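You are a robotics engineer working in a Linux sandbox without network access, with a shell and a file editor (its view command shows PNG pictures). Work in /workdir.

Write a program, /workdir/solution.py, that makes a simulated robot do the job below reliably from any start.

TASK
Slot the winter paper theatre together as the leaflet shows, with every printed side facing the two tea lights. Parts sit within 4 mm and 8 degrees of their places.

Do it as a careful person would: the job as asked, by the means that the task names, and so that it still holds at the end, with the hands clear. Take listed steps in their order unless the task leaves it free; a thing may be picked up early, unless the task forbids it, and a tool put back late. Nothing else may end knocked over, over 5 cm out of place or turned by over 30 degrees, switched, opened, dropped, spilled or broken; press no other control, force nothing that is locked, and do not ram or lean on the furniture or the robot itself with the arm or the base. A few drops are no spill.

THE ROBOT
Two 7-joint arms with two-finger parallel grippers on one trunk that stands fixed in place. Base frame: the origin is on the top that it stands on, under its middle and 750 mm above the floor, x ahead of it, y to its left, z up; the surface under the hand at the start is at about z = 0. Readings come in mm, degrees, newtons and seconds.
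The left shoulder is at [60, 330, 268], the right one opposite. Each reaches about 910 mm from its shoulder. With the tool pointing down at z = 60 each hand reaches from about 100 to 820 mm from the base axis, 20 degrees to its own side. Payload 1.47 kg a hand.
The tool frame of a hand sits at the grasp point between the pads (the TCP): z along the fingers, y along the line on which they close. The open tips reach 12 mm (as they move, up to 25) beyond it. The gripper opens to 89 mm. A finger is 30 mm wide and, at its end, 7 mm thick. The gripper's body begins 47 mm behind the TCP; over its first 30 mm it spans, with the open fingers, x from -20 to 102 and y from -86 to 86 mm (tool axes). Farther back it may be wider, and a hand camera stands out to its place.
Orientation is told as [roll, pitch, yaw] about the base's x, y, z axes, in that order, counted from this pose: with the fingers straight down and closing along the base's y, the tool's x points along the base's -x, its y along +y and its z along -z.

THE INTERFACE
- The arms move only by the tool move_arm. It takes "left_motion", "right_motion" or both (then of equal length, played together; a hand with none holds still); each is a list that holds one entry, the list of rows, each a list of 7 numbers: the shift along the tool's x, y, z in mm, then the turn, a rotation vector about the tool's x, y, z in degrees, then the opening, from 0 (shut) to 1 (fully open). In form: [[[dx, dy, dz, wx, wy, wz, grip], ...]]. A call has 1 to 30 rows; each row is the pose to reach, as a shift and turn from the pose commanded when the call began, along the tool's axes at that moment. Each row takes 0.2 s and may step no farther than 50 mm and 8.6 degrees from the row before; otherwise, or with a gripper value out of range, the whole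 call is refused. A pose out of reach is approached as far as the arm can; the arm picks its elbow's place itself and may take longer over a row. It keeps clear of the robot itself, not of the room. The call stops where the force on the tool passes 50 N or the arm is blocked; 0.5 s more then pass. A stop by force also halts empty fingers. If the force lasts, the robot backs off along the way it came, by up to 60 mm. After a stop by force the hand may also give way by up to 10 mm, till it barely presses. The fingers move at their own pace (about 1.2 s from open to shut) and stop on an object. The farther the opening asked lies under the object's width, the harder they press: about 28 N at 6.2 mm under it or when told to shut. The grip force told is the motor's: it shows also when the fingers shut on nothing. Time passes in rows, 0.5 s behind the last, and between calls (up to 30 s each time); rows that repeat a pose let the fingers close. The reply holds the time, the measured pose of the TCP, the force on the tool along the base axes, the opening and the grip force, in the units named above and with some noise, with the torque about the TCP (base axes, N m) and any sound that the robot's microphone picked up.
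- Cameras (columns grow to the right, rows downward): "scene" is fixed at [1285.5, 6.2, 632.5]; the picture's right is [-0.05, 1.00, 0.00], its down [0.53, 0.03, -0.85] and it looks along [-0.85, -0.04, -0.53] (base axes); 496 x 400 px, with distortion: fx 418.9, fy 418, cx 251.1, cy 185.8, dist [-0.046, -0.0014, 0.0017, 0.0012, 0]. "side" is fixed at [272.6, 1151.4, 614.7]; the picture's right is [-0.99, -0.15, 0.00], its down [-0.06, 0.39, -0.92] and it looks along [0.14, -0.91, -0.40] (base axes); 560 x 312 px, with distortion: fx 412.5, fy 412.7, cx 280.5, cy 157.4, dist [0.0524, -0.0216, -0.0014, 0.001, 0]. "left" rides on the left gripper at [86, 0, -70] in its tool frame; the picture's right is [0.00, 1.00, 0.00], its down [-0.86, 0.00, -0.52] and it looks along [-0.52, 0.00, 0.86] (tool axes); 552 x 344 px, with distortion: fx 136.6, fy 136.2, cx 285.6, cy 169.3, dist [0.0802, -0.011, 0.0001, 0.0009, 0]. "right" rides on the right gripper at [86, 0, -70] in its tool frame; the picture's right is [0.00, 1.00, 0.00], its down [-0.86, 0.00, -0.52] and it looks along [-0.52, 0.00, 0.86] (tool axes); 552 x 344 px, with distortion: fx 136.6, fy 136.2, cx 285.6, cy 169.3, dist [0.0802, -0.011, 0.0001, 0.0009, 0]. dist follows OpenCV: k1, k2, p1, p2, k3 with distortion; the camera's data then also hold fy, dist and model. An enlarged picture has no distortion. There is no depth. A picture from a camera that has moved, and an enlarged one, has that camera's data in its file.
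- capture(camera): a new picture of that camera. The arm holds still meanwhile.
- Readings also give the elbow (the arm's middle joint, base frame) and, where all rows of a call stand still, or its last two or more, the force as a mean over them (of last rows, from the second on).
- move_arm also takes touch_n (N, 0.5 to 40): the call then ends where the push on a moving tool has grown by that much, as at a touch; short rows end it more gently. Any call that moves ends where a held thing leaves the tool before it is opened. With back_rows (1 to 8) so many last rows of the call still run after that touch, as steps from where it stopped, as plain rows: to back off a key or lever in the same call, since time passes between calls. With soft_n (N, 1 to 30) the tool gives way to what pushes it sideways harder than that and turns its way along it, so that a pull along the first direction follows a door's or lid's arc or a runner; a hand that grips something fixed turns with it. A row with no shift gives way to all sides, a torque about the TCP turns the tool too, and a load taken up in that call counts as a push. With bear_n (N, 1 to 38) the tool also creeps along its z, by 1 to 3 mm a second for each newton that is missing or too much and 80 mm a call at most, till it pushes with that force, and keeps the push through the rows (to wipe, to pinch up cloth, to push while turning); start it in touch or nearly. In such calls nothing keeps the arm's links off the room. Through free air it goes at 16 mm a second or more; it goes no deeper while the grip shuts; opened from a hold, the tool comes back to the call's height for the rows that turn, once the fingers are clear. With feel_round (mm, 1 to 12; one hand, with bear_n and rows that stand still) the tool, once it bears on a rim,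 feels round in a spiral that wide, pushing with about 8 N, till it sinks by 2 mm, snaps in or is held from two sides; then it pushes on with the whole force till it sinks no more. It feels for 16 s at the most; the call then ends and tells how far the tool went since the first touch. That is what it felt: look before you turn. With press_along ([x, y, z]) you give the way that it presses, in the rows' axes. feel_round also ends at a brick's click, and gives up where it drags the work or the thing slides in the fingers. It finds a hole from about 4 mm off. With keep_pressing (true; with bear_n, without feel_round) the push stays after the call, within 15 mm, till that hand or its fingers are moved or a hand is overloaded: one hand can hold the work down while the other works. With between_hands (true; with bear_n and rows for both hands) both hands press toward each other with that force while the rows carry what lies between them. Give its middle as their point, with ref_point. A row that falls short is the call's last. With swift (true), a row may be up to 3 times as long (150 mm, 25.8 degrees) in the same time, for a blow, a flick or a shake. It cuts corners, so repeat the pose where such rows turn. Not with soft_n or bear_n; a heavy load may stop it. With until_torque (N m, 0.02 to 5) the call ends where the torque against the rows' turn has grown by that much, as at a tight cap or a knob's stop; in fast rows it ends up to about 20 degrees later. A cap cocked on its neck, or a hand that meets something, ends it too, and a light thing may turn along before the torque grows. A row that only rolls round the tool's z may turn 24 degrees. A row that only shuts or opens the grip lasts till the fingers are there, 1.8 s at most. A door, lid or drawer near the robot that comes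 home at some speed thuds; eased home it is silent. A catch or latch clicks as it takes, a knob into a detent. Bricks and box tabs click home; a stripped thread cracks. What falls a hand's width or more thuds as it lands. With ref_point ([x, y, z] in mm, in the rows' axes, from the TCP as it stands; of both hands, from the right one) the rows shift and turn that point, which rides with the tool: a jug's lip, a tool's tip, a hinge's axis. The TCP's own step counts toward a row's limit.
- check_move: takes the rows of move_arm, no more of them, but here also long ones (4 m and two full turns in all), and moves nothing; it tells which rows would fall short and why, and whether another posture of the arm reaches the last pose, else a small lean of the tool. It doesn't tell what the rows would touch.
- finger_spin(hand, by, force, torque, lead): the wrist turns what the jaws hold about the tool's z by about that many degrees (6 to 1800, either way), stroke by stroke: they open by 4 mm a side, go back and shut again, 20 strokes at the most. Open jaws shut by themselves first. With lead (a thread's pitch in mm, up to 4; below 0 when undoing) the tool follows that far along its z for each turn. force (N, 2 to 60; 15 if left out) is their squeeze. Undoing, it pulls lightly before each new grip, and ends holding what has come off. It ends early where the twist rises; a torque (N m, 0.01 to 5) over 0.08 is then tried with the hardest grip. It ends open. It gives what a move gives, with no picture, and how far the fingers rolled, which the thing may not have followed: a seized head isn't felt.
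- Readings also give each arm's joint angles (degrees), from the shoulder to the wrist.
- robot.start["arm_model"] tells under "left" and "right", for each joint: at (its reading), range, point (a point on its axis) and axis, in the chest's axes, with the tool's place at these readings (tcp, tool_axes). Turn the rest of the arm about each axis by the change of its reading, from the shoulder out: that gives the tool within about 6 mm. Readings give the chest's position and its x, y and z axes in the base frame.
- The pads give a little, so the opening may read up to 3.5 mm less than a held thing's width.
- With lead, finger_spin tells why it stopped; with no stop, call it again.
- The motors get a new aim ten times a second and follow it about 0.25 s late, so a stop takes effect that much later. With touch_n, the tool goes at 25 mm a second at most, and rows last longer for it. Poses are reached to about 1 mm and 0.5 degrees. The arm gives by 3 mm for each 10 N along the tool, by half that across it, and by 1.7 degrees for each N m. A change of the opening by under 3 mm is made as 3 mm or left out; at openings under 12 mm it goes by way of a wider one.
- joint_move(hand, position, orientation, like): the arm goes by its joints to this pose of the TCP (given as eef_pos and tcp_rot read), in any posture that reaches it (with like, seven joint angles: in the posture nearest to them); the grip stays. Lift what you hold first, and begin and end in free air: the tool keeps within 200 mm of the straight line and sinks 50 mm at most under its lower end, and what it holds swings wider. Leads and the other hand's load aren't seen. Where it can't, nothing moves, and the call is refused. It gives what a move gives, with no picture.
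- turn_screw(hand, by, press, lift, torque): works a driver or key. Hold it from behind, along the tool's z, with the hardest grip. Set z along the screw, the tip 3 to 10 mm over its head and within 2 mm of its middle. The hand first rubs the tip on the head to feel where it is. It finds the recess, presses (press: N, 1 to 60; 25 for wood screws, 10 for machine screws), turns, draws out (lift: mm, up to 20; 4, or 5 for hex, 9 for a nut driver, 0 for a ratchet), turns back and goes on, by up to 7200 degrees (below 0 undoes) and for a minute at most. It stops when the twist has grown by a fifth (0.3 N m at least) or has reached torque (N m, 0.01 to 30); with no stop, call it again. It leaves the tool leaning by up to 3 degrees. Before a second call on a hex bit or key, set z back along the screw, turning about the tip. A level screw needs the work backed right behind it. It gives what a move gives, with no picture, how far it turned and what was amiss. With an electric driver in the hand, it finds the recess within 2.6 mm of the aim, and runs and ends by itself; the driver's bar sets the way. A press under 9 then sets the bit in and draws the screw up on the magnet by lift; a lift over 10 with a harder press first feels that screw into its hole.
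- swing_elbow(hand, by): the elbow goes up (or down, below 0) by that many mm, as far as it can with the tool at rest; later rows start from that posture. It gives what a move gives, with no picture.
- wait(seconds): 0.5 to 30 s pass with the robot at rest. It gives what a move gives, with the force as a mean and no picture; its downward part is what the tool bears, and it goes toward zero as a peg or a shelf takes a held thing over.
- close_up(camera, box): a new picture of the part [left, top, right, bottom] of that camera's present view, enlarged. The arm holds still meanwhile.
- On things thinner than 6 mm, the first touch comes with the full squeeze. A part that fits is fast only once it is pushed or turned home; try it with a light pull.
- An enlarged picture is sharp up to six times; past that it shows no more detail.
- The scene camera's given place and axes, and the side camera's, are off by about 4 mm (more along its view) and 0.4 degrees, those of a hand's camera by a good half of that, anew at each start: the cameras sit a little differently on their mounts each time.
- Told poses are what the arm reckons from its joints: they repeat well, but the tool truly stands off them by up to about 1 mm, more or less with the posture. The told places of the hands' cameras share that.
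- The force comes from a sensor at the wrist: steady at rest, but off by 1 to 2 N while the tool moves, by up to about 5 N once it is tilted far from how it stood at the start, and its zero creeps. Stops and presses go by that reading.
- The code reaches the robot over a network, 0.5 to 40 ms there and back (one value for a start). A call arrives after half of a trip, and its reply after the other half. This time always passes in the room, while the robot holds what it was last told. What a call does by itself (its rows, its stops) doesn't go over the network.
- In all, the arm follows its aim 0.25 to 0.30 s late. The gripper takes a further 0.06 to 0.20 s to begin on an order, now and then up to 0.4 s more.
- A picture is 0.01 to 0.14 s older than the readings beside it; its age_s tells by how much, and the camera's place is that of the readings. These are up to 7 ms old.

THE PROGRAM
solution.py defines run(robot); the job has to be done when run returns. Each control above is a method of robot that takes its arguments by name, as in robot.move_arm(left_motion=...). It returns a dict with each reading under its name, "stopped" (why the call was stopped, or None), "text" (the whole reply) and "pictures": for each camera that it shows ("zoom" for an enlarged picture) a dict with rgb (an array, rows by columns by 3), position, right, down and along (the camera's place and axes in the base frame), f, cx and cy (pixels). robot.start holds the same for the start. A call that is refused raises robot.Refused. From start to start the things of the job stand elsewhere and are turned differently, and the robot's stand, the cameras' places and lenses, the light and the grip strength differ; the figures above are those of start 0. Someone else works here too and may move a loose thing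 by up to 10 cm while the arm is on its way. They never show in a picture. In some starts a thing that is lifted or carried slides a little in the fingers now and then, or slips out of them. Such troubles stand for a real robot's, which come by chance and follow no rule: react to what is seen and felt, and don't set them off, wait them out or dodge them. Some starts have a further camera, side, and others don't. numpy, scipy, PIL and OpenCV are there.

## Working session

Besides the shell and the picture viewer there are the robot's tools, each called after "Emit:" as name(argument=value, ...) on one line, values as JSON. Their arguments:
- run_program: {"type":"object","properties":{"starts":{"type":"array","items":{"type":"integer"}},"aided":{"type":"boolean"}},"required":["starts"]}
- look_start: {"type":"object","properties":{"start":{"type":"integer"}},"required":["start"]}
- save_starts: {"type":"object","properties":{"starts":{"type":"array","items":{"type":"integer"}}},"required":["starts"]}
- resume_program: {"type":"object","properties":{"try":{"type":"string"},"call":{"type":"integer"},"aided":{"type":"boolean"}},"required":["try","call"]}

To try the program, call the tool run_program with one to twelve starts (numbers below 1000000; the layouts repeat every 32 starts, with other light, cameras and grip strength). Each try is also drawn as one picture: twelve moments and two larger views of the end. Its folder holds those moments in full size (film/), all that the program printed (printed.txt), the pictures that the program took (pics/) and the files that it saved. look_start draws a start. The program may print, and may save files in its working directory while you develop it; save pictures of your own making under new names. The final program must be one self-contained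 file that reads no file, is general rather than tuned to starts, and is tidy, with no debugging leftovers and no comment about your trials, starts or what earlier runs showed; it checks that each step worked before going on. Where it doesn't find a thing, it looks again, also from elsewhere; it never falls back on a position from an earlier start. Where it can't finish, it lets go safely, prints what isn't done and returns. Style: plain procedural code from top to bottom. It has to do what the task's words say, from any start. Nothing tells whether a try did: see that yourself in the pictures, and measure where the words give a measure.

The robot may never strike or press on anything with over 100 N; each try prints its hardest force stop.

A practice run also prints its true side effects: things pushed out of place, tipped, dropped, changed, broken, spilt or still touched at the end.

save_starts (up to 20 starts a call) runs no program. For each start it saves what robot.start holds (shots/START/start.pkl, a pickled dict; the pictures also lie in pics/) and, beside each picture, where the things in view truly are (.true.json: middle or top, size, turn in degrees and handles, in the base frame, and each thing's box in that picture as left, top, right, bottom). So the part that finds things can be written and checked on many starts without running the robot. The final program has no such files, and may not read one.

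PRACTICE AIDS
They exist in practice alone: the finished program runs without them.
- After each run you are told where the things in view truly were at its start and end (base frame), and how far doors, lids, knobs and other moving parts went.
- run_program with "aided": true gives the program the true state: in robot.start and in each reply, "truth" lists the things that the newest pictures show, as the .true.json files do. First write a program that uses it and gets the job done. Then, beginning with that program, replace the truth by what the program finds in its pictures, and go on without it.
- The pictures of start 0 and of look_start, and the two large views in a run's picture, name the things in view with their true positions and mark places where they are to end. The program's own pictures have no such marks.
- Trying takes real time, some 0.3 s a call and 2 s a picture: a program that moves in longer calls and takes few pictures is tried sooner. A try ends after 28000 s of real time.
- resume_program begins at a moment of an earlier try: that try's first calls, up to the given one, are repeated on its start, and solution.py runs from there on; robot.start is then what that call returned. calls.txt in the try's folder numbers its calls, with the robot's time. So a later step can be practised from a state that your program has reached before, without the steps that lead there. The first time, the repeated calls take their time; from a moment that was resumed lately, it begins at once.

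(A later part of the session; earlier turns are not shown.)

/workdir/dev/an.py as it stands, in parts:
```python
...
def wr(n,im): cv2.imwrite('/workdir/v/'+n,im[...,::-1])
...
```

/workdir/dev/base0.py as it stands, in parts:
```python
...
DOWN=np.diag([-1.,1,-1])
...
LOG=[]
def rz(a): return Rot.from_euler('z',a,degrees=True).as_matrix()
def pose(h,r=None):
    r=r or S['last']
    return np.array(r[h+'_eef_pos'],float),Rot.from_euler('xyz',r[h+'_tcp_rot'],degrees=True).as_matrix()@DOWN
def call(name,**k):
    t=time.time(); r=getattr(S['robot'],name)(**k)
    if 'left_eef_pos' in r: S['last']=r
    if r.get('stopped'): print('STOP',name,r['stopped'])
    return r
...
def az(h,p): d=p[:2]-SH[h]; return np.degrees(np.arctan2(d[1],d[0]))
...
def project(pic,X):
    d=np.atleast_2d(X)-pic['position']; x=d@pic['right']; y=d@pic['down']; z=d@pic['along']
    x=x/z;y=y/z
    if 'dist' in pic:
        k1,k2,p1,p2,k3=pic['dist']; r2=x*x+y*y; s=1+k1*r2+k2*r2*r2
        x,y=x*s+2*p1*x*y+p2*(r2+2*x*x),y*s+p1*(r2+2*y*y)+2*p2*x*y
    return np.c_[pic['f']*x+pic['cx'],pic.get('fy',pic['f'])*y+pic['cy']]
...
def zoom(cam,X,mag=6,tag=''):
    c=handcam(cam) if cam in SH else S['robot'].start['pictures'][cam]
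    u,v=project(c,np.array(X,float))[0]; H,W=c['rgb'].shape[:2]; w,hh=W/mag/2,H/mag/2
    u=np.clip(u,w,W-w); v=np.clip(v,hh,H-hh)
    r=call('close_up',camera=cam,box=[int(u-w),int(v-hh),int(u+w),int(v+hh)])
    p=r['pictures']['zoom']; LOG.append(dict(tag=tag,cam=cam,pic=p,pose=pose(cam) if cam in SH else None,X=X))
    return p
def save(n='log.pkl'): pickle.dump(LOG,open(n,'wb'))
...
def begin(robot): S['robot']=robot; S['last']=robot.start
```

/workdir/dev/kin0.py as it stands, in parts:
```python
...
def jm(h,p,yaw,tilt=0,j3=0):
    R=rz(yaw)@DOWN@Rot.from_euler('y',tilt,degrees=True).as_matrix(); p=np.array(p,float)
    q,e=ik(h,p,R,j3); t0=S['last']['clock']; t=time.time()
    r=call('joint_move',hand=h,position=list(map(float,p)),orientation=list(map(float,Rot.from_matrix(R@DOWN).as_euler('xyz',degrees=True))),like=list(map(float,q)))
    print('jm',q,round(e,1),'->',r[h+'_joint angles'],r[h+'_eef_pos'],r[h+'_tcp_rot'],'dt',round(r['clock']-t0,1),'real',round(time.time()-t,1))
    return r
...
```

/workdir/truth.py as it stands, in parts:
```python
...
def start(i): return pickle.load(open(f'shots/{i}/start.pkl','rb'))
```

```bash
cd /workdir; mkdir -p src; cat > dev/eng0.py <<'EOF'
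import sys; sys.path.insert(0,'/workdir/dev')
from an import *
from scipy.optimize import least_squares
def frame(x=0,y=0,z=0,roll=0,pitch=0,yaw=0):
    T=np.eye(4); T[:3,:3]=Rot.from_euler('xyz',[roll,pitch,yaw],degrees=True).as_matrix(); T[:3,3]=x,y,z; return T
def at(T,X): return np.asarray(X,float)@T[:3,:3].T+T[:3,3]
inv=np.linalg.inv
def camT(p):
    T=np.eye(4); T[:3,:3]=Rot.from_matrix(np.c_[p['right'],p['down'],p['along']]).as_matrix(); T[:3,3]=p['position']; return T
def corr(p,D):
    T=camT(p)@D; q=dict(p); q['right'],q['down'],q['along'],q['position']=T[:3].T; return q
LONG=[(0,y,150.6) for y in (85,55,25,-5,-35)]; SM=[(23,70,20.6),(-15,40,20.6),(27,10,20.6),(-39,-20,20.6),(0,-70,20.6)]
def slot_samples():
    P=[];N=[];I=[]
    for i,(x,y,L) in enumerate(LONG+SM):
        for s in(-1,1):
            for u in np.arange(-L/2+3,L/2-2,3): P.append([x+u,y+s*1.75,17]);N.append([0,s,0]);I.append((i,0,s))
            for u in (-.5,0,.5): P.append([x+s*L/2,y+u,17]);N.append([s,0,0]);I.append((i,1,s))
    for s in(-1,1):
        for u in np.arange(-85,86,4): P.append([s*95,u,18]);N.append([s,0,0]);I.append((10,1,s));P.append([u,s*100,18]);N.append([0,s,0]);I.append((10,0,s))
    return np.array(P,float),np.array(N,float),np.array(I)
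def measure(p,T,P,N,R,kind):
    uv=project(p,at(T,P)); t=project(p,at(T,P+np.cross(N,[0,0,1])*.1))-uv; t/=np.linalg.norm(t,axis=1)[:,None]; n=np.c_[t[:,1],-t[:,0]]
    sc=np.sum((project(p,at(T,P+N*.1))-uv)*n,1)*10; n*=np.sign(sc)[:,None]
    s=np.arange(-R-1,R+1.1,.5); im=p['rgb'].astype(np.float32); pr=0
    for j in(-1,0,1):
        q=(uv[:,None]+s[None,:,None]*n[:,None]+j*t[:,None]).astype(np.float32); pr=pr+cv2.remap(im,q[...,0],q[...,1],cv2.INTER_CUBIC)/3
    d=np.where(kind[:,None]==10,[[.7,0,-.7]],[[.577]*3]); g=np.einsum('ksc,kc->ks',pr[:,2:]-pr[:,:-2],d); g=np.pad(g,((0,0),(0,0)))
    k=np.clip(g[:,1:-1].argmax(1)+1,1,g.shape[1]-2); r=np.arange(len(k)); a,b,c=g[r,k-1],g[r,k],g[r,k+1]
    off=s[1:-1][k]+.5*np.clip((a-c)/(2*(a-2*b+c)-1e-6),-1,1)
    H,W=im.shape[:2]; ok=(b>np.where(kind==10,5,15))&(uv[:,0]>5)&(uv[:,0]<W-5)&(uv[:,1]>5)&(uv[:,1]<H-5)
    return uv+off[:,None]*n,n,ok,np.abs(sc)
def fit_stage(p,T):
    P,N,I=slot_samples()
    for R in(9,5,2,2):
        q,n,ok,sc=measure(p,T,P,N,R,I[:,0])
        f=lambda d:(np.sum((q-project(p,at(T@frame(*d),P)))*n,1))
        r=least_squares(lambda d:f(d)[ok]*np.where(I[ok,0]==10,.3,1),np.zeros(6),loss='soft_l1',f_scale=.3); res=f(r.x)/sc; T=T@frame(*r.x)
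    return T,res,ok,I
def calib(pics,Ts):
    C=np.array([[x,y,17] for x in(-75,75) for y in(-70,85)],float); S0=Ts[0]; y0=Rot.from_matrix(S0[:3,:3]).as_euler('xyz',degrees=True)[2]
    def f(v):
        S=frame(*v[6:9],0,0,v[9]); return np.concatenate([(at(camT(p)@frame(*v[:6])@inv(camT(p))@T,C)-at(S,C)).ravel()/.25 for p,T in zip(pics,Ts)]+[v[:3]/2.5,v[3:6]/.3,[v[8]/.5]])
    r=least_squares(f,np.r_[np.zeros(6),S0[:2,3],0,y0]); return r.x,r.fun
EOF
python3 - <<'EOF'
import sys; sys.path.insert(0,'/workdir/dev')
from eng0 import *
L=pickle.load(open('runs/010_start3/log.pkl','rb')); D={}; RES=[]
for h in('right','left'):
    pics=[l['pic'] for l in L if l['tag']=='cal' and l['cam']==h]; Ts=[]
    for p in pics:
        T,res,ok,I=fit_stage(p,frame(495,4,0,0,0,-96)); Ts.append(T); print(h,T[:3,3],Rot.from_matrix(T[:3,:3]).as_euler('xyz',degrees=True),ok.mean().round(2),np.median(np.abs(res[ok])).round(3))
        RES.append([[np.median(res[ok&(I==[i,a,s]).all(1)]) if (ok&(I==[i,a,s]).all(1)).any() else np.nan for a in(0,1) for s in(-1,1)] for i in range(11)])
    x,f=calib(pics,Ts); print(x); print((f[:-7].reshape(-1,4,3)*.25).mean(1)); D[h]=frame(*x[:6])
    l=[l for l in L if l['cam']==h][0]; TT=np.eye(4); TT[:3,3],TT[:3,:3]=l['pose']; print('mount',(inv(TT)@camT(l['pic']))[:3].round(4).tolist())
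R=np.nanmean(RES,0); print('dy,dw,dx,dl');print(np.c_[(R[:,1]-R[:,0])/2,R[:,1]+R[:,0],(R[:,3]-R[:,2])/2,R[:,3]+R[:,2]])
pickle.dump(D,open('dev/D3.pkl','wb'))
ims=[]
for l in L:
    if l['tag'] in('open','shut'):
        p=corr(l['pic'],D[l['cam']]); t,Rm=l['pose']; w=88.8 if l['tag']=='open' else 0; zt=np.sqrt(55**2-(w/2-8.6)**2)-30
        im=cv2.resize(p['rgb'],None,fx=1.5,fy=1.5)
        for s in(-1,1):
            for X in([[15.5,s*w/2,zt-40],[15.5,s*w/2,zt]],[[15.5,s*w/2,zt],[15.5,s*(w/2+7),zt]],[[15.5,s*w/2,zt],[-15.5,s*w/2,zt]]):
                u=(project(p,np.array(X)@Rm.T+t)+.5)*1.5-.5; cv2.line(im,*[tuple(map(int,np.round(a*16))) for a in u],(255,0,0),1,cv2.LINE_AA,4)
        ims.append((255*(im/255)**.6).astype(np.uint8))
wr('a.png',np.vstack([np.hstack(ims[:2]),np.hstack(ims[2:])]))
EOF
```

```text
right [494.78   6.49  -1.21] [  0.04   0.06 -96.01] 0.99 0.164
right [493.48   6.26  -0.92] [ -0.06  -0.07 -96.01] 0.97 0.146
right [493.44   5.16  -1.74] [ -0.28   0.07 -96.12] 0.99 0.302
right [494.31   6.19  -1.11] [ -0.06  -0.27 -95.93] 1.0 0.178
right [493.77   6.1   -1.3 ] [ -0.01  -0.18 -95.87] 0.95 0.127
[  1.1    0.28  -1.13  -0.06  -0.1    0.16 494.18   5.7   -0.03 -96.18]
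[[ 0.13  0.3   0.08]
 [-0.01  0.15  0.32]
 [-0.21 -0.12 -0.49]
 [ 0.45 -0.01  0.16]
 [-0.36 -0.32 -0.06]]
mount [[-0.0012, -0.8557, -0.5174, 85.3236], [1.0, -0.0007, -0.0012, 0.1883], [0.0007, -0.5174, 0.8557, -69.6512]]
left [493.05   3.84   2.12] [ -0.41  -0.23 -96.3 ] 0.98 0.397
left [492.83   3.8    1.05] [ -0.41  -0.32 -96.15] 0.98 0.245
left [495.17   3.54   1.41] [ -0.18  -0.35 -96.08] 1.0 0.25
left [492.12   4.41   1.56] [ -0.09  -0.45 -96.12] 0.99 0.338
left [492.26   5.45   0.99] [ -0.57  -0.08 -96.05] 0.97 0.22
[ -0.94  -0.8    1.09   0.05   0.02  -0.64 493.78   4.52  -0.05 -95.58]
[[-0.12 -1.42  0.69]
 [-0.27  0.35 -0.1 ]
 [ 0.96 -0.11 -0.05]
 [-0.27  0.39 -0.12]
 [-0.31  0.78 -0.43]]
mount [[-0.0028, -0.8566, -0.516, 85.6686], [1.0, -0.0027, -0.0008, 0.1891], [-0.0007, -0.516, 0.8566, -71.9999]]
dy,dw,dx,dl
[[-0.06 -0.56  0.34 -0.03]
 [-0.03 -0.47  0.32 -0.2 ]
 [-0.04 -0.4   0.31 -0.29]
 [-0.   -0.32 -0.01  0.14]
 [ 0.   -0.41 -0.11  0.32]
 [-0.1  -0.58 -0.55 -0.44]
 [-0.05 -0.5  -0.63 -0.4 ]
 [-0.02 -0.37 -0.66 -0.4 ]
 [-0.03 -0.43 -0.68 -0.29]
 [ 0.06 -0.55  0.01  0.18]
 [ 0.08  0.57  0.21  0.82]]
```

View /workdir/v/a.png

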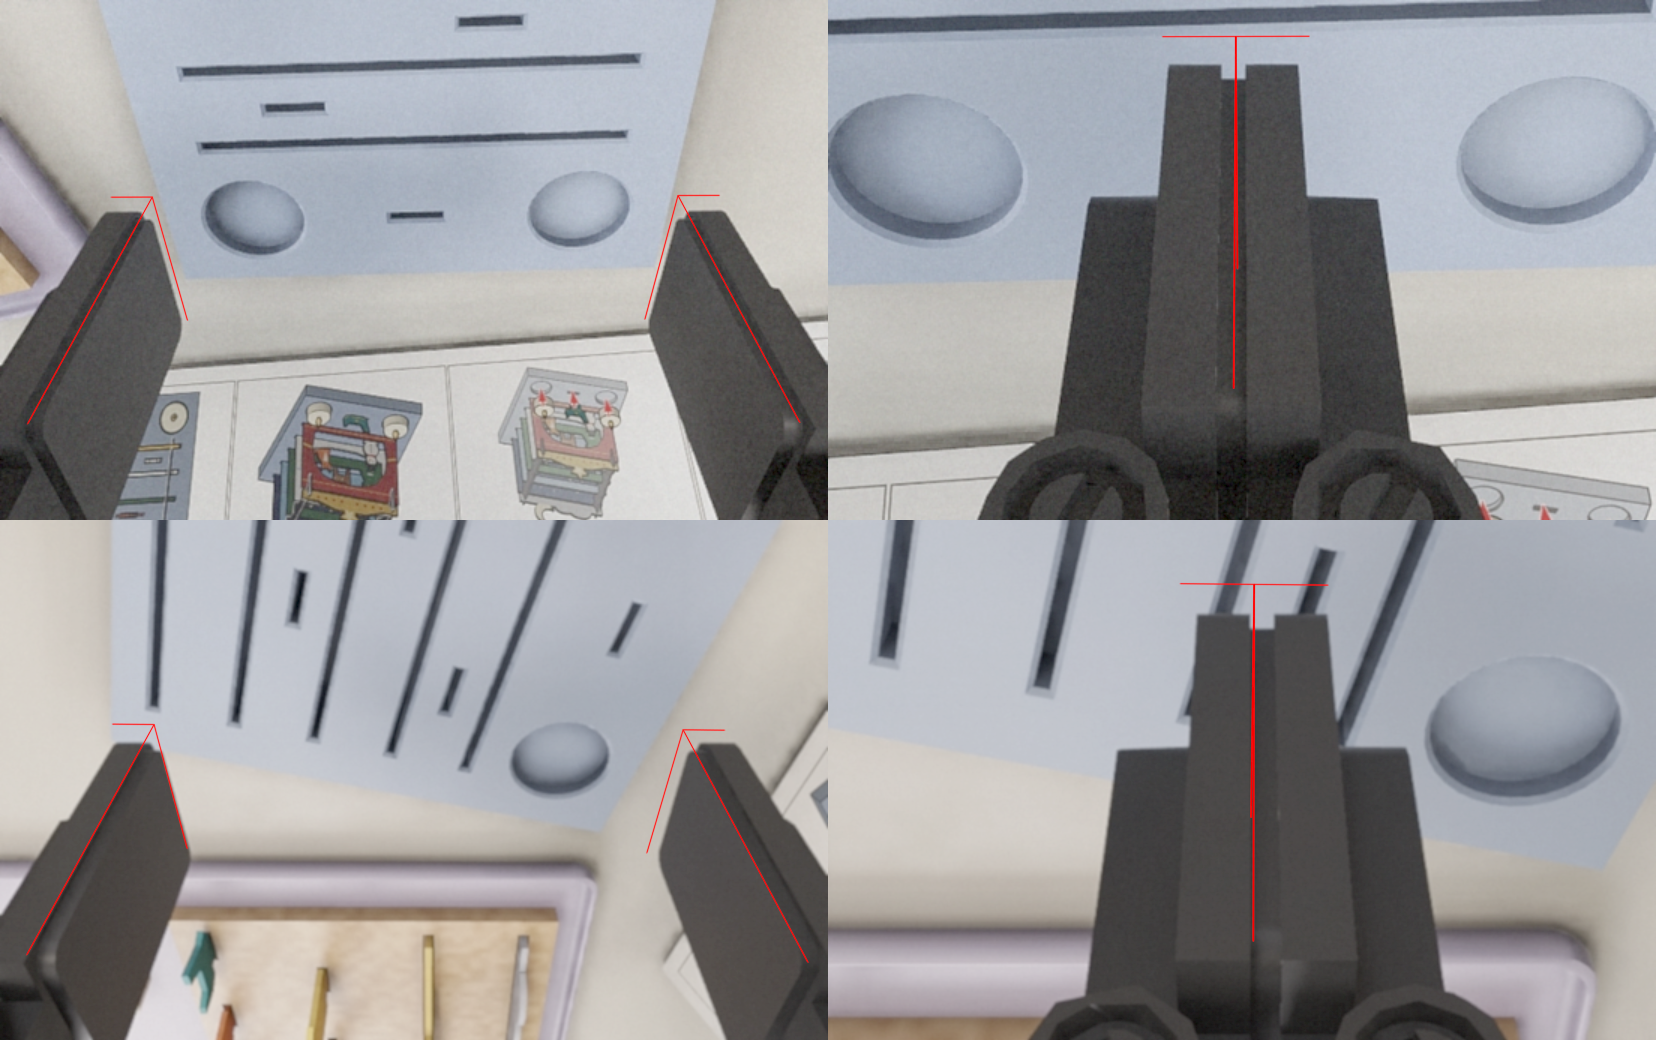

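```bash
cd /workdir
sed -i 's/SM=\[(23,70,20.6),(-15,40,20.6),(27,10,20.6),(-39,-20,20.6)/SM=[(22,70,20.6),(-16,40,20.6),(26,10,20.6),(-40,-20,20.6)/' dev/eng0.py
cat dev/base0.py dev/kin0.py - > solution.py <<'EOF'
def aim(h,X,yaw,dist,tilt=0,off=(0,0,0)):
    R=rz(yaw)@DOWN@Rot.from_euler('y',tilt,degrees=True).as_matrix()
    cam=np.array(X)-dist*(R@[-0.5158,0,0.8568])+R@off
    jm(h,cam-R@[86,0,-70],yaw,tilt); call('wait',seconds=1)
def run(robot):
    import builtins; global print; print=lambda *a:None
    begin(robot); S['model']=robot.start['arm_model']
    st=T('stage')[0]; c=np.array(st['centre'])+[0,0,9]
    jm('right',[360,-470,400],180); jm('left',[360,470,400],180)
    for h in('right','left'):
        a=az(h,c)
        for psi,off in((90,(0,0,0)),(180,(-30,50,0)),(270,(0,0,0)),(180,(0,-50,-30)),(135,(-40,0,40))):
            aim(h,c,a+psi,250,0,off); zoom(h,c,2.3,'cal')
        jm(h,[360,470 if h=='left' else -470,400],180); call('wait',seconds=1)
        p,R=pose(h); zoom(h,p+R@[0,0,0],3,'open'); LOG[-1]['w']=S['last'][h+'_grip_width']
        S[h+'g']=0; call('move_arm',**{h+'_motion':[[[0,0,0,0,0,0,0]]*8]}); p,R=pose(h); zoom(h,p+R@[0,0,-10],6,'shut'); LOG[-1]['w']=S['last'][h+'_grip_width']
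        if h=='right':
            cc=np.array(T('curtain')[0]['centre']); y=T('curtain')[0]['yaw']; F=rz(y)
            o=cc+F@[30,-2.5,0]; o[2]=15
            for yy in (y+180,y+90,y):
                aim(h,o,yy,380,10); zoom(h,o,2.6,'pan')
            jm('right',[360,-470,400],180)
    cc=np.array(T('cottage')[0]['centre']); y=T('cottage')[0]['yaw']; F=rz(y)
    o=cc+F@[35,0,0]; o[2]=15
    for yy in (y,y+90,y+180):
        aim(h,o,yy,330,10); zoom(h,o,2.4,'figtop')
    for t in ('cottage','deer','fox','snowman','sleigh','star'):
        X=np.array(T(t)[0]['centre'])
        aim(h,X,y+90,200,-22); zoom(h,X,6 if t!='star' else 4,t)
    X=X+F@[0,35,0]
    aim(h,X,y+90,220,-10); zoom(h,X,4,'moon')
    X=np.array(T('light')[0]['centre']); aim(h,X,y+90,200,-10); zoom(h,X,6,'light'); aim(h,X,y+90,200,15); zoom(h,X,6,'light')
    save()
EOF
```

```text
(no output)
```

Emit:
run_program(starts=[3,7,35], aided=true)

```text
start 3: the program ran to its end; ended at 117 s after 88 calls; force stops 0; side effects: none; picture: runs/011_start3/film.png
truly, at the start (base frame, mm): theatre stage middle [495.0, 4.0, 9.0], turned -96.0 degrees; curtain panel middle [540.0, -392.0, 61.0], turned 80.0 degrees; icicle panel middle [621.0, -406.0, 61.0], turned 80.0 degrees; forest panel middle [502.0, -385.0, 61.0], turned 80.0 degrees; hill panel middle [581.0, -399.0, 61.0], turned 80.0 degrees; night sky panel middle [463.0, -378.0, 61.0], turned 80.0 degrees; card cottage middle [515.0, 245.0, 37.0], turned 98.0 degrees; card deer middle [505.0, 313.0, 34.0], turned 98.0 degrees; card fox middle [563.0, 291.0, 29.0], turned 98.0 degrees; card snowman middle [554.0, 352.0, 34.0], turned 98.0 degrees; card sleigh middle [573.0, 225.0, 23.0], turned 98.0 degrees;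 notched comb middle [562.0, -277.0, 20.0], turned 170.0 degrees; battery tea light middle [475.0, 406.0, 23.0], turned -108.0 degrees; notched comb middle [568.0, -240.0, 20.0], turned 170.0 degrees; battery tea light middle [626.0, 269.0, 23.0], turned 155.0 degrees; star crest middle [455.0, 272.0, 28.0], turned 98.0 degrees
truly, at the end (base frame, mm): theatre stage middle [495.0, 4.0, 9.0], turned -96.0 degrees; curtain panel middle [540.0, -392.0, 61.0], turned 80.0 degrees; icicle panel middle [621.0, -406.0, 61.0], turned 80.0 degrees; forest panel middle [502.0, -385.0, 61.0], turned 80.0 degrees; hill panel middle [581.0, -399.0, 61.0], turned 80.0 degrees; night sky panel middle [463.0, -378.0, 61.0], turned 80.0 degrees; card cottage middle [515.0, 245.0, 37.0], turned 98.0 degrees; card deer middle [505.0, 313.0, 34.0], turned 98.0 degrees; card fox middle [563.0, 291.0, 29.0], turned 98.0 degrees; card snowman middle [554.0, 352.0, 34.0], turned 98.0 degrees; card sleigh middle [573.0, 225.0, 23.0], turned 98.0 degrees; notched comb middle [562.0, -277.0, 20.0], turned 170.0 degrees; battery tea light middle [475.0, 406.0, 23.0], turned -108.0 degrees; notched comb middle [568.0, -240.0, 20.0], turned 170.0 degrees; battery tea light middle [626.0, 269.0, 23.0], turned 155.0 degrees; star crest middle [455.0, 272.0, 28.0], turned 98.0 degrees

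start 7: the program ran to its end; ended at 119 s after 88 calls; force stops 0; side effects: none; picture: runs/011_start7/film.png
truly, at the start (base frame, mm): theatre stage middle [518.0, -61.0, 9.0], turned -107.0 degrees; curtain panel middle [540.0, -411.0, 61.0], turned 92.0 degrees; icicle panel middle [623.0, -408.0, 61.0], turned 92.0 degrees; forest panel middle [503.0, -413.0, 61.0], turned 92.0 degrees; hill panel middle [583.0, -410.0, 61.0], turned 92.0 degrees; night sky panel middle [463.0, -414.0, 61.0], turned 92.0 degrees; card cottage middle [514.0, 250.0, 37.0], turned 90.0 degrees; card deer middle [514.0, 318.0, 34.0], turned 90.0 degrees; card fox middle [569.0, 288.0, 29.0], turned 90.0 degrees; card snowman middle [569.0, 350.0, 34.0], turned 90.0 degrees; card sleigh middle [569.0, 221.0, 23.0], turned 90.0 degrees; notched comb middle [539.0, -294.0, 20.0], turned -178.0 degrees; battery tea light middle [639.0, 230.0, 23.0], turned 90.0 degrees; notched comb middle [537.0, -257.0, 20.0], turned -178.0 degrees; battery tea light middle [623.0, 303.0, 23.0], turned 75.0 degrees; star crest middle [459.0, 285.0, 28.0], turned 90.0 degrees
truly, at the end (base frame, mm): theatre stage middle [518.0, -61.0, 9.0], turned -107.0 degrees; curtain panel middle [540.0, -411.0, 61.0], turned 92.0 degrees; icicle panel middle [623.0, -408.0, 61.0], turned 92.0 degrees; forest panel middle [503.0, -413.0, 61.0], turned 92.0 degrees; hill panel middle [583.0, -410.0, 61.0], turned 92.0 degrees; night sky panel middle [463.0, -414.0, 61.0], turned 92.0 degrees; card cottage middle [514.0, 250.0, 37.0], turned 90.0 degrees; card deer middle [514.0, 318.0, 34.0], turned 90.0 degrees; card fox middle [569.0, 288.0, 29.0], turned 90.0 degrees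; card snowman middle [569.0, 350.0, 34.0], turned 90.0 degrees; card sleigh middle [569.0, 221.0, 23.0], turned 90.0 degrees; notched comb middle [539.0, -294.0, 20.0], turned -178.0 degrees; battery tea light middle [639.0, 230.0, 23.0], turned 90.0 degrees; notched comb middle [537.0, -257.0, 20.0], turned -178.0 degrees; battery tea light middle [623.0, 303.0, 23.0], turned 75.0 degrees; star crest middle [459.0, 285.0, 28.0], turned 90.0 degrees

start 35: the program ran to its end; ended at 117 s after 88 calls; force stops 0; side effects: none; picture: runs/011_start35/film.png
truly, at the start (base frame, mm): theatre stage middle [495.0, 4.0, 9.0], turned -96.0 degrees; curtain panel middle [540.0, -392.0, 61.0], turned 80.0 degrees; icicle panel middle [621.0, -406.0, 61.0], turned 80.0 degrees; forest panel middle [502.0, -385.0, 61.0], turned 80.0 degrees; hill panel middle [581.0, -399.0, 61.0], turned 80.0 degrees; night sky panel middle [463.0, -378.0, 61.0], turned 80.0 degrees; card cottage middle [515.0, 245.0, 37.0], turned 98.0 degrees; card deer middle [505.0, 313.0, 34.0], turned 98.0 degrees; card fox middle [563.0, 291.0, 29.0], turned 98.0 degrees; card snowman middle [554.0, 352.0, 34.0], turned 98.0 degrees; card sleigh middle [573.0, 225.0, 23.0], turned 98.0 degrees; notched comb middle [562.0, -277.0, 20.0], turned 170.0 degrees; battery tea light middle [475.0, 406.0, 23.0], turned -108.0 degrees; notched comb middle [568.0, -240.0, 20.0], turned 170.0 degrees; battery tea light middle [626.0, 269.0, 23.0], turned 155.0 degrees; star crest middle [455.0, 272.0, 28.0], turned 98.0 degrees
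truly, at the end (base frame, mm): theatre stage middle [495.0, 4.0, 9.0], turned -96.0 degrees; curtain panel middle [540.0, -392.0, 61.0], turned 80.0 degrees; icicle panel middle [621.0, -406.0, 61.0], turned 80.0 degrees; forest panel middle [502.0, -385.0, 61.0], turned 80.0 degrees; hill panel middle [581.0, -399.0, 61.0], turned 80.0 degrees; night sky panel middle [463.0, -378.0, 61.0], turned 80.0 degrees; card cottage middle [515.0, 245.0, 37.0], turned 98.0 degrees; card deer middle [505.0, 313.0, 34.0], turned 98.0 degrees; card fox middle [563.0, 291.0, 29.0], turned 98.0 degrees; card snowman middle [554.0, 352.0, 34.0], turned 98.0 degrees; card sleigh middle [573.0, 225.0, 23.0], turned 98.0 degrees; notched comb middle [562.0, -277.0, 20.0], turned 170.0 degrees; battery tea light middle [475.0, 406.0, 23.0], turned -108.0 degrees; notched comb middle [568.0, -240.0, 20.0], turned 170.0 degrees; battery tea light middle [626.0, 269.0, 23.0], turned 155.0 degrees; star crest middle [455.0, 272.0, 28.0], turned 98.0 degrees
```

```bash
cd /workdir; ls runs | tail -3; cat > dev/cal1.py <<'EOF'
import sys,glob; sys.path.insert(0,'/workdir/dev')
from eng0 import *
D={}
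for d,(x,y,yaw) in zip(sorted(glob.glob('runs/01[123]_*')),[(495,4,-96),(518,-61,-107),(495,4,-96)]):
  L=pickle.load(open(d+'/log.pkl','rb')); RES=[]
  for h in('right','left'):
    pics=[l['pic'] for l in L if l['tag']=='cal' and l['cam']==h]; Ts=[]
    for p in pics:
        T,res,ok,I=fit_stage(p,frame(x,y,0,0,0,yaw)); Ts.append(T)
        RES.append([[np.median(res[ok&(I==[i,a,s]).all(1)]) if (ok&(I==[i,a,s]).all(1)).any() else np.nan for a in(0,1) for s in(-1,1)] for i in range(11)])
    v,f=calib(pics,Ts); print(d,h,v,'rms',(f[:-7]*.25).std().round(2)); D[d,h]=frame(*v[:6])
    l=[l for l in L if l['cam']==h][0]; TT=np.eye(4); TT[:3,3],TT[:3,:3]=l['pose']; print('   mount',(inv(TT)@camT(l['pic']))[:3].round(4).tolist())
  R=np.nanmean(RES,0); print(np.c_[(R[:,1]-R[:,0])/2,R[:,1]+R[:,0],(R[:,3]-R[:,2])/2,R[:,3]+R[:,2]].T)
pickle.dump(D,open('dev/D.pkl','wb'))
EOF
python3 dev/cal1.py
```

```text
011_start3
011_start35
011_start7
runs/011_start3 right [  1.1   -0.33  -1.03  -0.12  -0.08   0.27 494.37   5.53  -0.03 -96.31] rms 0.15
   mount [[-0.0014, -0.8556, -0.5177, 85.1478], [1.0, -0.0008, -0.0013, 0.3561], [0.0008, -0.5177, 0.8556, -70.1027]]
runs/011_start3 left [  0.38  -0.9    0.73   0.1   -0.43   0.04 494.34   4.41   0.04 -96.42] rms 0.27
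   mount [[-0.0006, -0.8551, -0.5184, 85.64], [1.0, -0.0008, 0.0002, 0.0996], [-0.0006, -0.5184, 0.8551, -71.3999]]
[[-0.05 -0.04 -0.04 -0.02 -0.01 -0.04 -0.04 -0.04 -0.03  0.03  0.08]
 [-0.55 -0.47 -0.31 -0.31 -0.39 -0.51 -0.45 -0.39 -0.43 -0.62  0.55]
 [ 0.05  0.    0.02 -0.14 -0.22  0.01 -0.03  0.04 -0.15 -0.28  0.02]
 [ 0.01 -0.13 -0.2   0.17  0.21 -0.36 -0.3  -0.36  0.08  0.28  0.87]]
runs/011_start35 right [ -14.28   -8.66    5.16   -2.57    2.52    2.27  514.28  -58.91   -0.01 -107.2 ] rms 14.1
   mount [[-0.0004, -0.8556, -0.5177, 85.341], [1.0, -0.0004, -0.0001, -0.1212], [-0.0001, -0.5177, 0.8556, -70.0982]]
runs/011_start35 left [  55.52  109.11  457.91  163.26  -19.56   -7.42  632.58  238.38   43.21 -180.15] rms 348.54
   mount [[-0.0003, -0.8565, -0.5161, 85.585], [1.0, -0.0006, 0.0004, -0.0143], [-0.0007, -0.5161, 0.8565, -71.4511]]
[[  nan -0.1  -0.01  0.1  -0.14   nan  0.     nan -0.03  0.52   nan]
 [  nan -0.31 -0.29 -0.08 -0.13   nan  1.24   nan  0.27 -0.53   nan]
 [  nan   nan   nan   nan   nan   nan   nan  0.16  0.5  -0.67   nan]
 [  nan   nan   nan   nan   nan   nan   nan -0.17  1.22 -0.3    nan]]
runs/011_start7 right [  5.33 -17.01   8.12  -2.81  -0.14  -5.05 492.44   0.07   0.34 -91.41] rms 12.37
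   mount [[-0.0002, -0.856, -0.517, 85.1833], [1.0, -0.0006, 0.0005, 0.5382], [-0.0007, -0.517, 0.856, -70.1473]]
runs/011_start7 left [ 295.77  783.45  504.53  -56.84  -24.24  172.9   189.34 -793.24   58.63 -266.3 ] rms 977.7
   mount [[0.001, -0.856, -0.517, 85.9648], [1.0, 0.0006, 0.0009, 0.0022], [-0.0005, -0.517, 0.856, -70.9506]]
[[ 0.11  0.01  0.    0.22 -0.81 -0.51 -0.48 -0.18 -0.65   nan   nan]
 [-0.59 -0.44 -0.43 -0.41 -0.44 -0.43 -0.09 -0.13 -1.05   nan   nan]
 [  nan   nan   nan -1.01  0.35   nan   nan  0.07  0.14   nan   nan]
 [  nan   nan   nan -1.2   0.58   nan   nan  1.25  0.24   nan   nan]]/workdir/dev/cal1.py:13: RuntimeWarning: Mean of empty slice
  R=np.nanmean(RES,0); print(np.c_[(R[:,1]-R[:,0])/2,R[:,1]+R[:,0],(R[:,3]-R[:,2])/2,R[:,3]+R[:,2]].T)
```

```bash
cd /workdir && ls && cat dev/base0.py dev/kin0.py
```

```text
dev
mont.py
pics
runs
shots
solution.py
src
start0
truth.py
v
import time, pickle
import numpy as np, cv2
from scipy.spatial.transform import Rotation as Rot
np.set_printoptions(precision=2,suppress=True,linewidth=200)
DOWN=np.diag([-1.,1,-1])
SH={'left':np.array([60.,330]),'right':np.array([60.,-330])}
S={}
LOG=[]
def rz(a): return Rot.from_euler('z',a,degrees=True).as_matrix()
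def pose(h,r=None):
    r=r or S['last']
    return np.array(r[h+'_eef_pos'],float),Rot.from_euler('xyz',r[h+'_tcp_rot'],degrees=True).as_matrix()@DOWN
def call(name,**k):
    t=time.time(); r=getattr(S['robot'],name)(**k)
    if 'left_eef_pos' in r: S['last']=r
    if r.get('stopped'): print('STOP',name,r['stopped'])
    return r
def yaw_of(R): 
    M=R@DOWN; return np.degrees(np.arctan2(-M[0,1],M[1,1]))
def az(h,p): d=p[:2]-SH[h]; return np.degrees(np.arctan2(d[1],d[0]))
def go(h,p,yaw=None,tilt=0,grip=None,step=35,**k):
    p=np.array(p,float); p0,R0=pose(h); y0=yaw_of(R0)
    if grip is not None: S[h+'g']=grip
    g=S.get(h+'g',1)
    if yaw is None: yaw=y0
    j7=S['last'][h+'_joint angles'][6]*(1 if h=='left' else -1)
    psi0=(y0-az(h,p0)-(180+j7)+180)%360-180+180+j7
    dy=((yaw-az(h,p))%360)-psi0+az(h,p)-az(h,p0)
    T0=Rot.from_matrix((rz(y0)@DOWN).T@R0).as_rotvec(); T1=np.array([0,np.radians(tilt),0])
    n=int(max(1,np.ceil(np.linalg.norm(p-p0)/step),np.ceil((abs(dy)+np.degrees(np.linalg.norm(T1-T0)))/8)))
    P=[(p0+(p-p0)*i/n,rz(y0+dy*i/n)@DOWN@Rot.from_rotvec(T0+(T1-T0)*i/n).as_matrix()) for i in range(1,n+1)]
    b=(p0,R0)
    while P:
        ch,P=P[:20],P[20:]
        rows=[[*map(float,b[1].T@(q-b[0])),*map(float,Rot.from_matrix(b[1].T@R).as_rotvec(degrees=True)),g] for q,R in ch]
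        r=call('move_arm',**{h+'_motion':[rows]},**k); b=ch[-1]
        if r['stopped']: break
    return r
def project(pic,X):
    d=np.atleast_2d(X)-pic['position']; x=d@pic['right']; y=d@pic['down']; z=d@pic['along']
    x=x/z;y=y/z
    if 'dist' in pic:
        k1,k2,p1,p2,k3=pic['dist']; r2=x*x+y*y; s=1+k1*r2+k2*r2*r2
        x,y=x*s+2*p1*x*y+p2*(r2+2*x*x),y*s+p1*(r2+2*y*y)+2*p2*x*y
    return np.c_[pic['f']*x+pic['cx'],pic.get('fy',pic['f'])*y+pic['cy']]
def handcam(h):
    s=S['robot'].start; c=dict(s['pictures'][h]); p0,R0=pose(h,s); p,R=pose(h)
    c['position']=p+R@R0.T@(c['position']-p0)
    for k in('right','down','along'): c[k]=R@R0.T@c[k]
    return c
def zoom(cam,X,mag=6,tag=''):
    c=handcam(cam) if cam in SH else S['robot'].start['pictures'][cam]
    u,v=project(c,np.array(X,float))[0]; H,W=c['rgb'].shape[:2]; w,hh=W/mag/2,H/mag/2
    u=np.clip(u,w,W-w); v=np.clip(v,hh,H-hh)
    r=call('close_up',camera=cam,box=[int(u-w),int(v-hh),int(u+w),int(v+hh)])
    p=r['pictures']['zoom']; LOG.append(dict(tag=tag,cam=cam,pic=p,pose=pose(cam) if cam in SH else None,X=X))
    return p
def save(n='log.pkl'): pickle.dump(LOG,open(n,'wb'))
def T(name):
    return [t for t in S['robot'].start['truth'] if name in t['name']]
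def begin(robot): S['robot']=robot; S['last']=robot.start
def fk(h,q):
    m=S['model'][h]; Rm=np.eye(3); t=np.zeros(3); P=[];A=[]
    for i in range(7):
        a=Rm@m['axis'][i]; p=Rm@m['point'][i]+t; P.append(p);A.append(a)
        r=Rot.from_rotvec(a*(q[i]-m['at'][i]),degrees=True).as_matrix(); Rm=r@Rm; t=r@(t-p)+p
    c=np.array([0,0,268.])
    return Rm@m['tcp']+t+c,Rm@np.array(m['tool_axes']).T,np.array(P)+c,np.array(A)
def ik(h,p,R,j3=0):
    sg=1 if h=='right' else -1; a=az(h,p)
    q=np.array([sg*a,10,j3,90,0,80,-sg*((yaw_of(R)-a)%360-180)],float); free=[0,1,3,4,5,6]
    for i in range(60):
        t,M,P,A=fk(h,q); e=np.r_[p-t,200*Rot.from_matrix(R@M.T).as_rotvec()]
        J=np.vstack([np.cross(A,t-P).T,200*A.T])[:,free]
        d=np.linalg.solve(J.T@J+100*np.eye(6),J.T@e); q[free]+=np.degrees(np.clip(d,-.3,.3))
    return q,np.linalg.norm(e)
def jm(h,p,yaw,tilt=0,j3=0):
    R=rz(yaw)@DOWN@Rot.from_euler('y',tilt,degrees=True).as_matrix(); p=np.array(p,float)
    q,e=ik(h,p,R,j3); t0=S['last']['clock']; t=time.time()
    r=call('joint_move',hand=h,position=list(map(float,p)),orientation=list(map(float,Rot.from_matrix(R@DOWN).as_euler('xyz',degrees=True))),like=list(map(float,q)))
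    print('jm',q,round(e,1),'->',r[h+'_joint angles'],r[h+'_eef_pos'],r[h+'_tcp_rot'],'dt',round(r['clock']-t0,1),'real',round(time.time()-t,1))
    return r
def edge_dist(h):
    q=S['last'][h+'_joint angles']; t,M,P,A=fk(h,q)
    E=np.linspace([322.6,-442.3,258],[33,-140.7,258],200); U=np.linspace(P[0],P[2],50); D=np.linalg.norm(E[:,None]-U[None],axis=2); i,j=np.unravel_index(D.argmin(),D.shape)
    print('joints',q,'elbow',S['last'][h+'_elbow'],'fk err',t-pose(h)[0],'upper-axis to leaflet edge',D.min().round(1),'at',j*6,'edge pt rel shoulder: along',((E[i]-P[0])@A[2]).round(),'lat',((E[i]-P[0])@A[1]).round())
```

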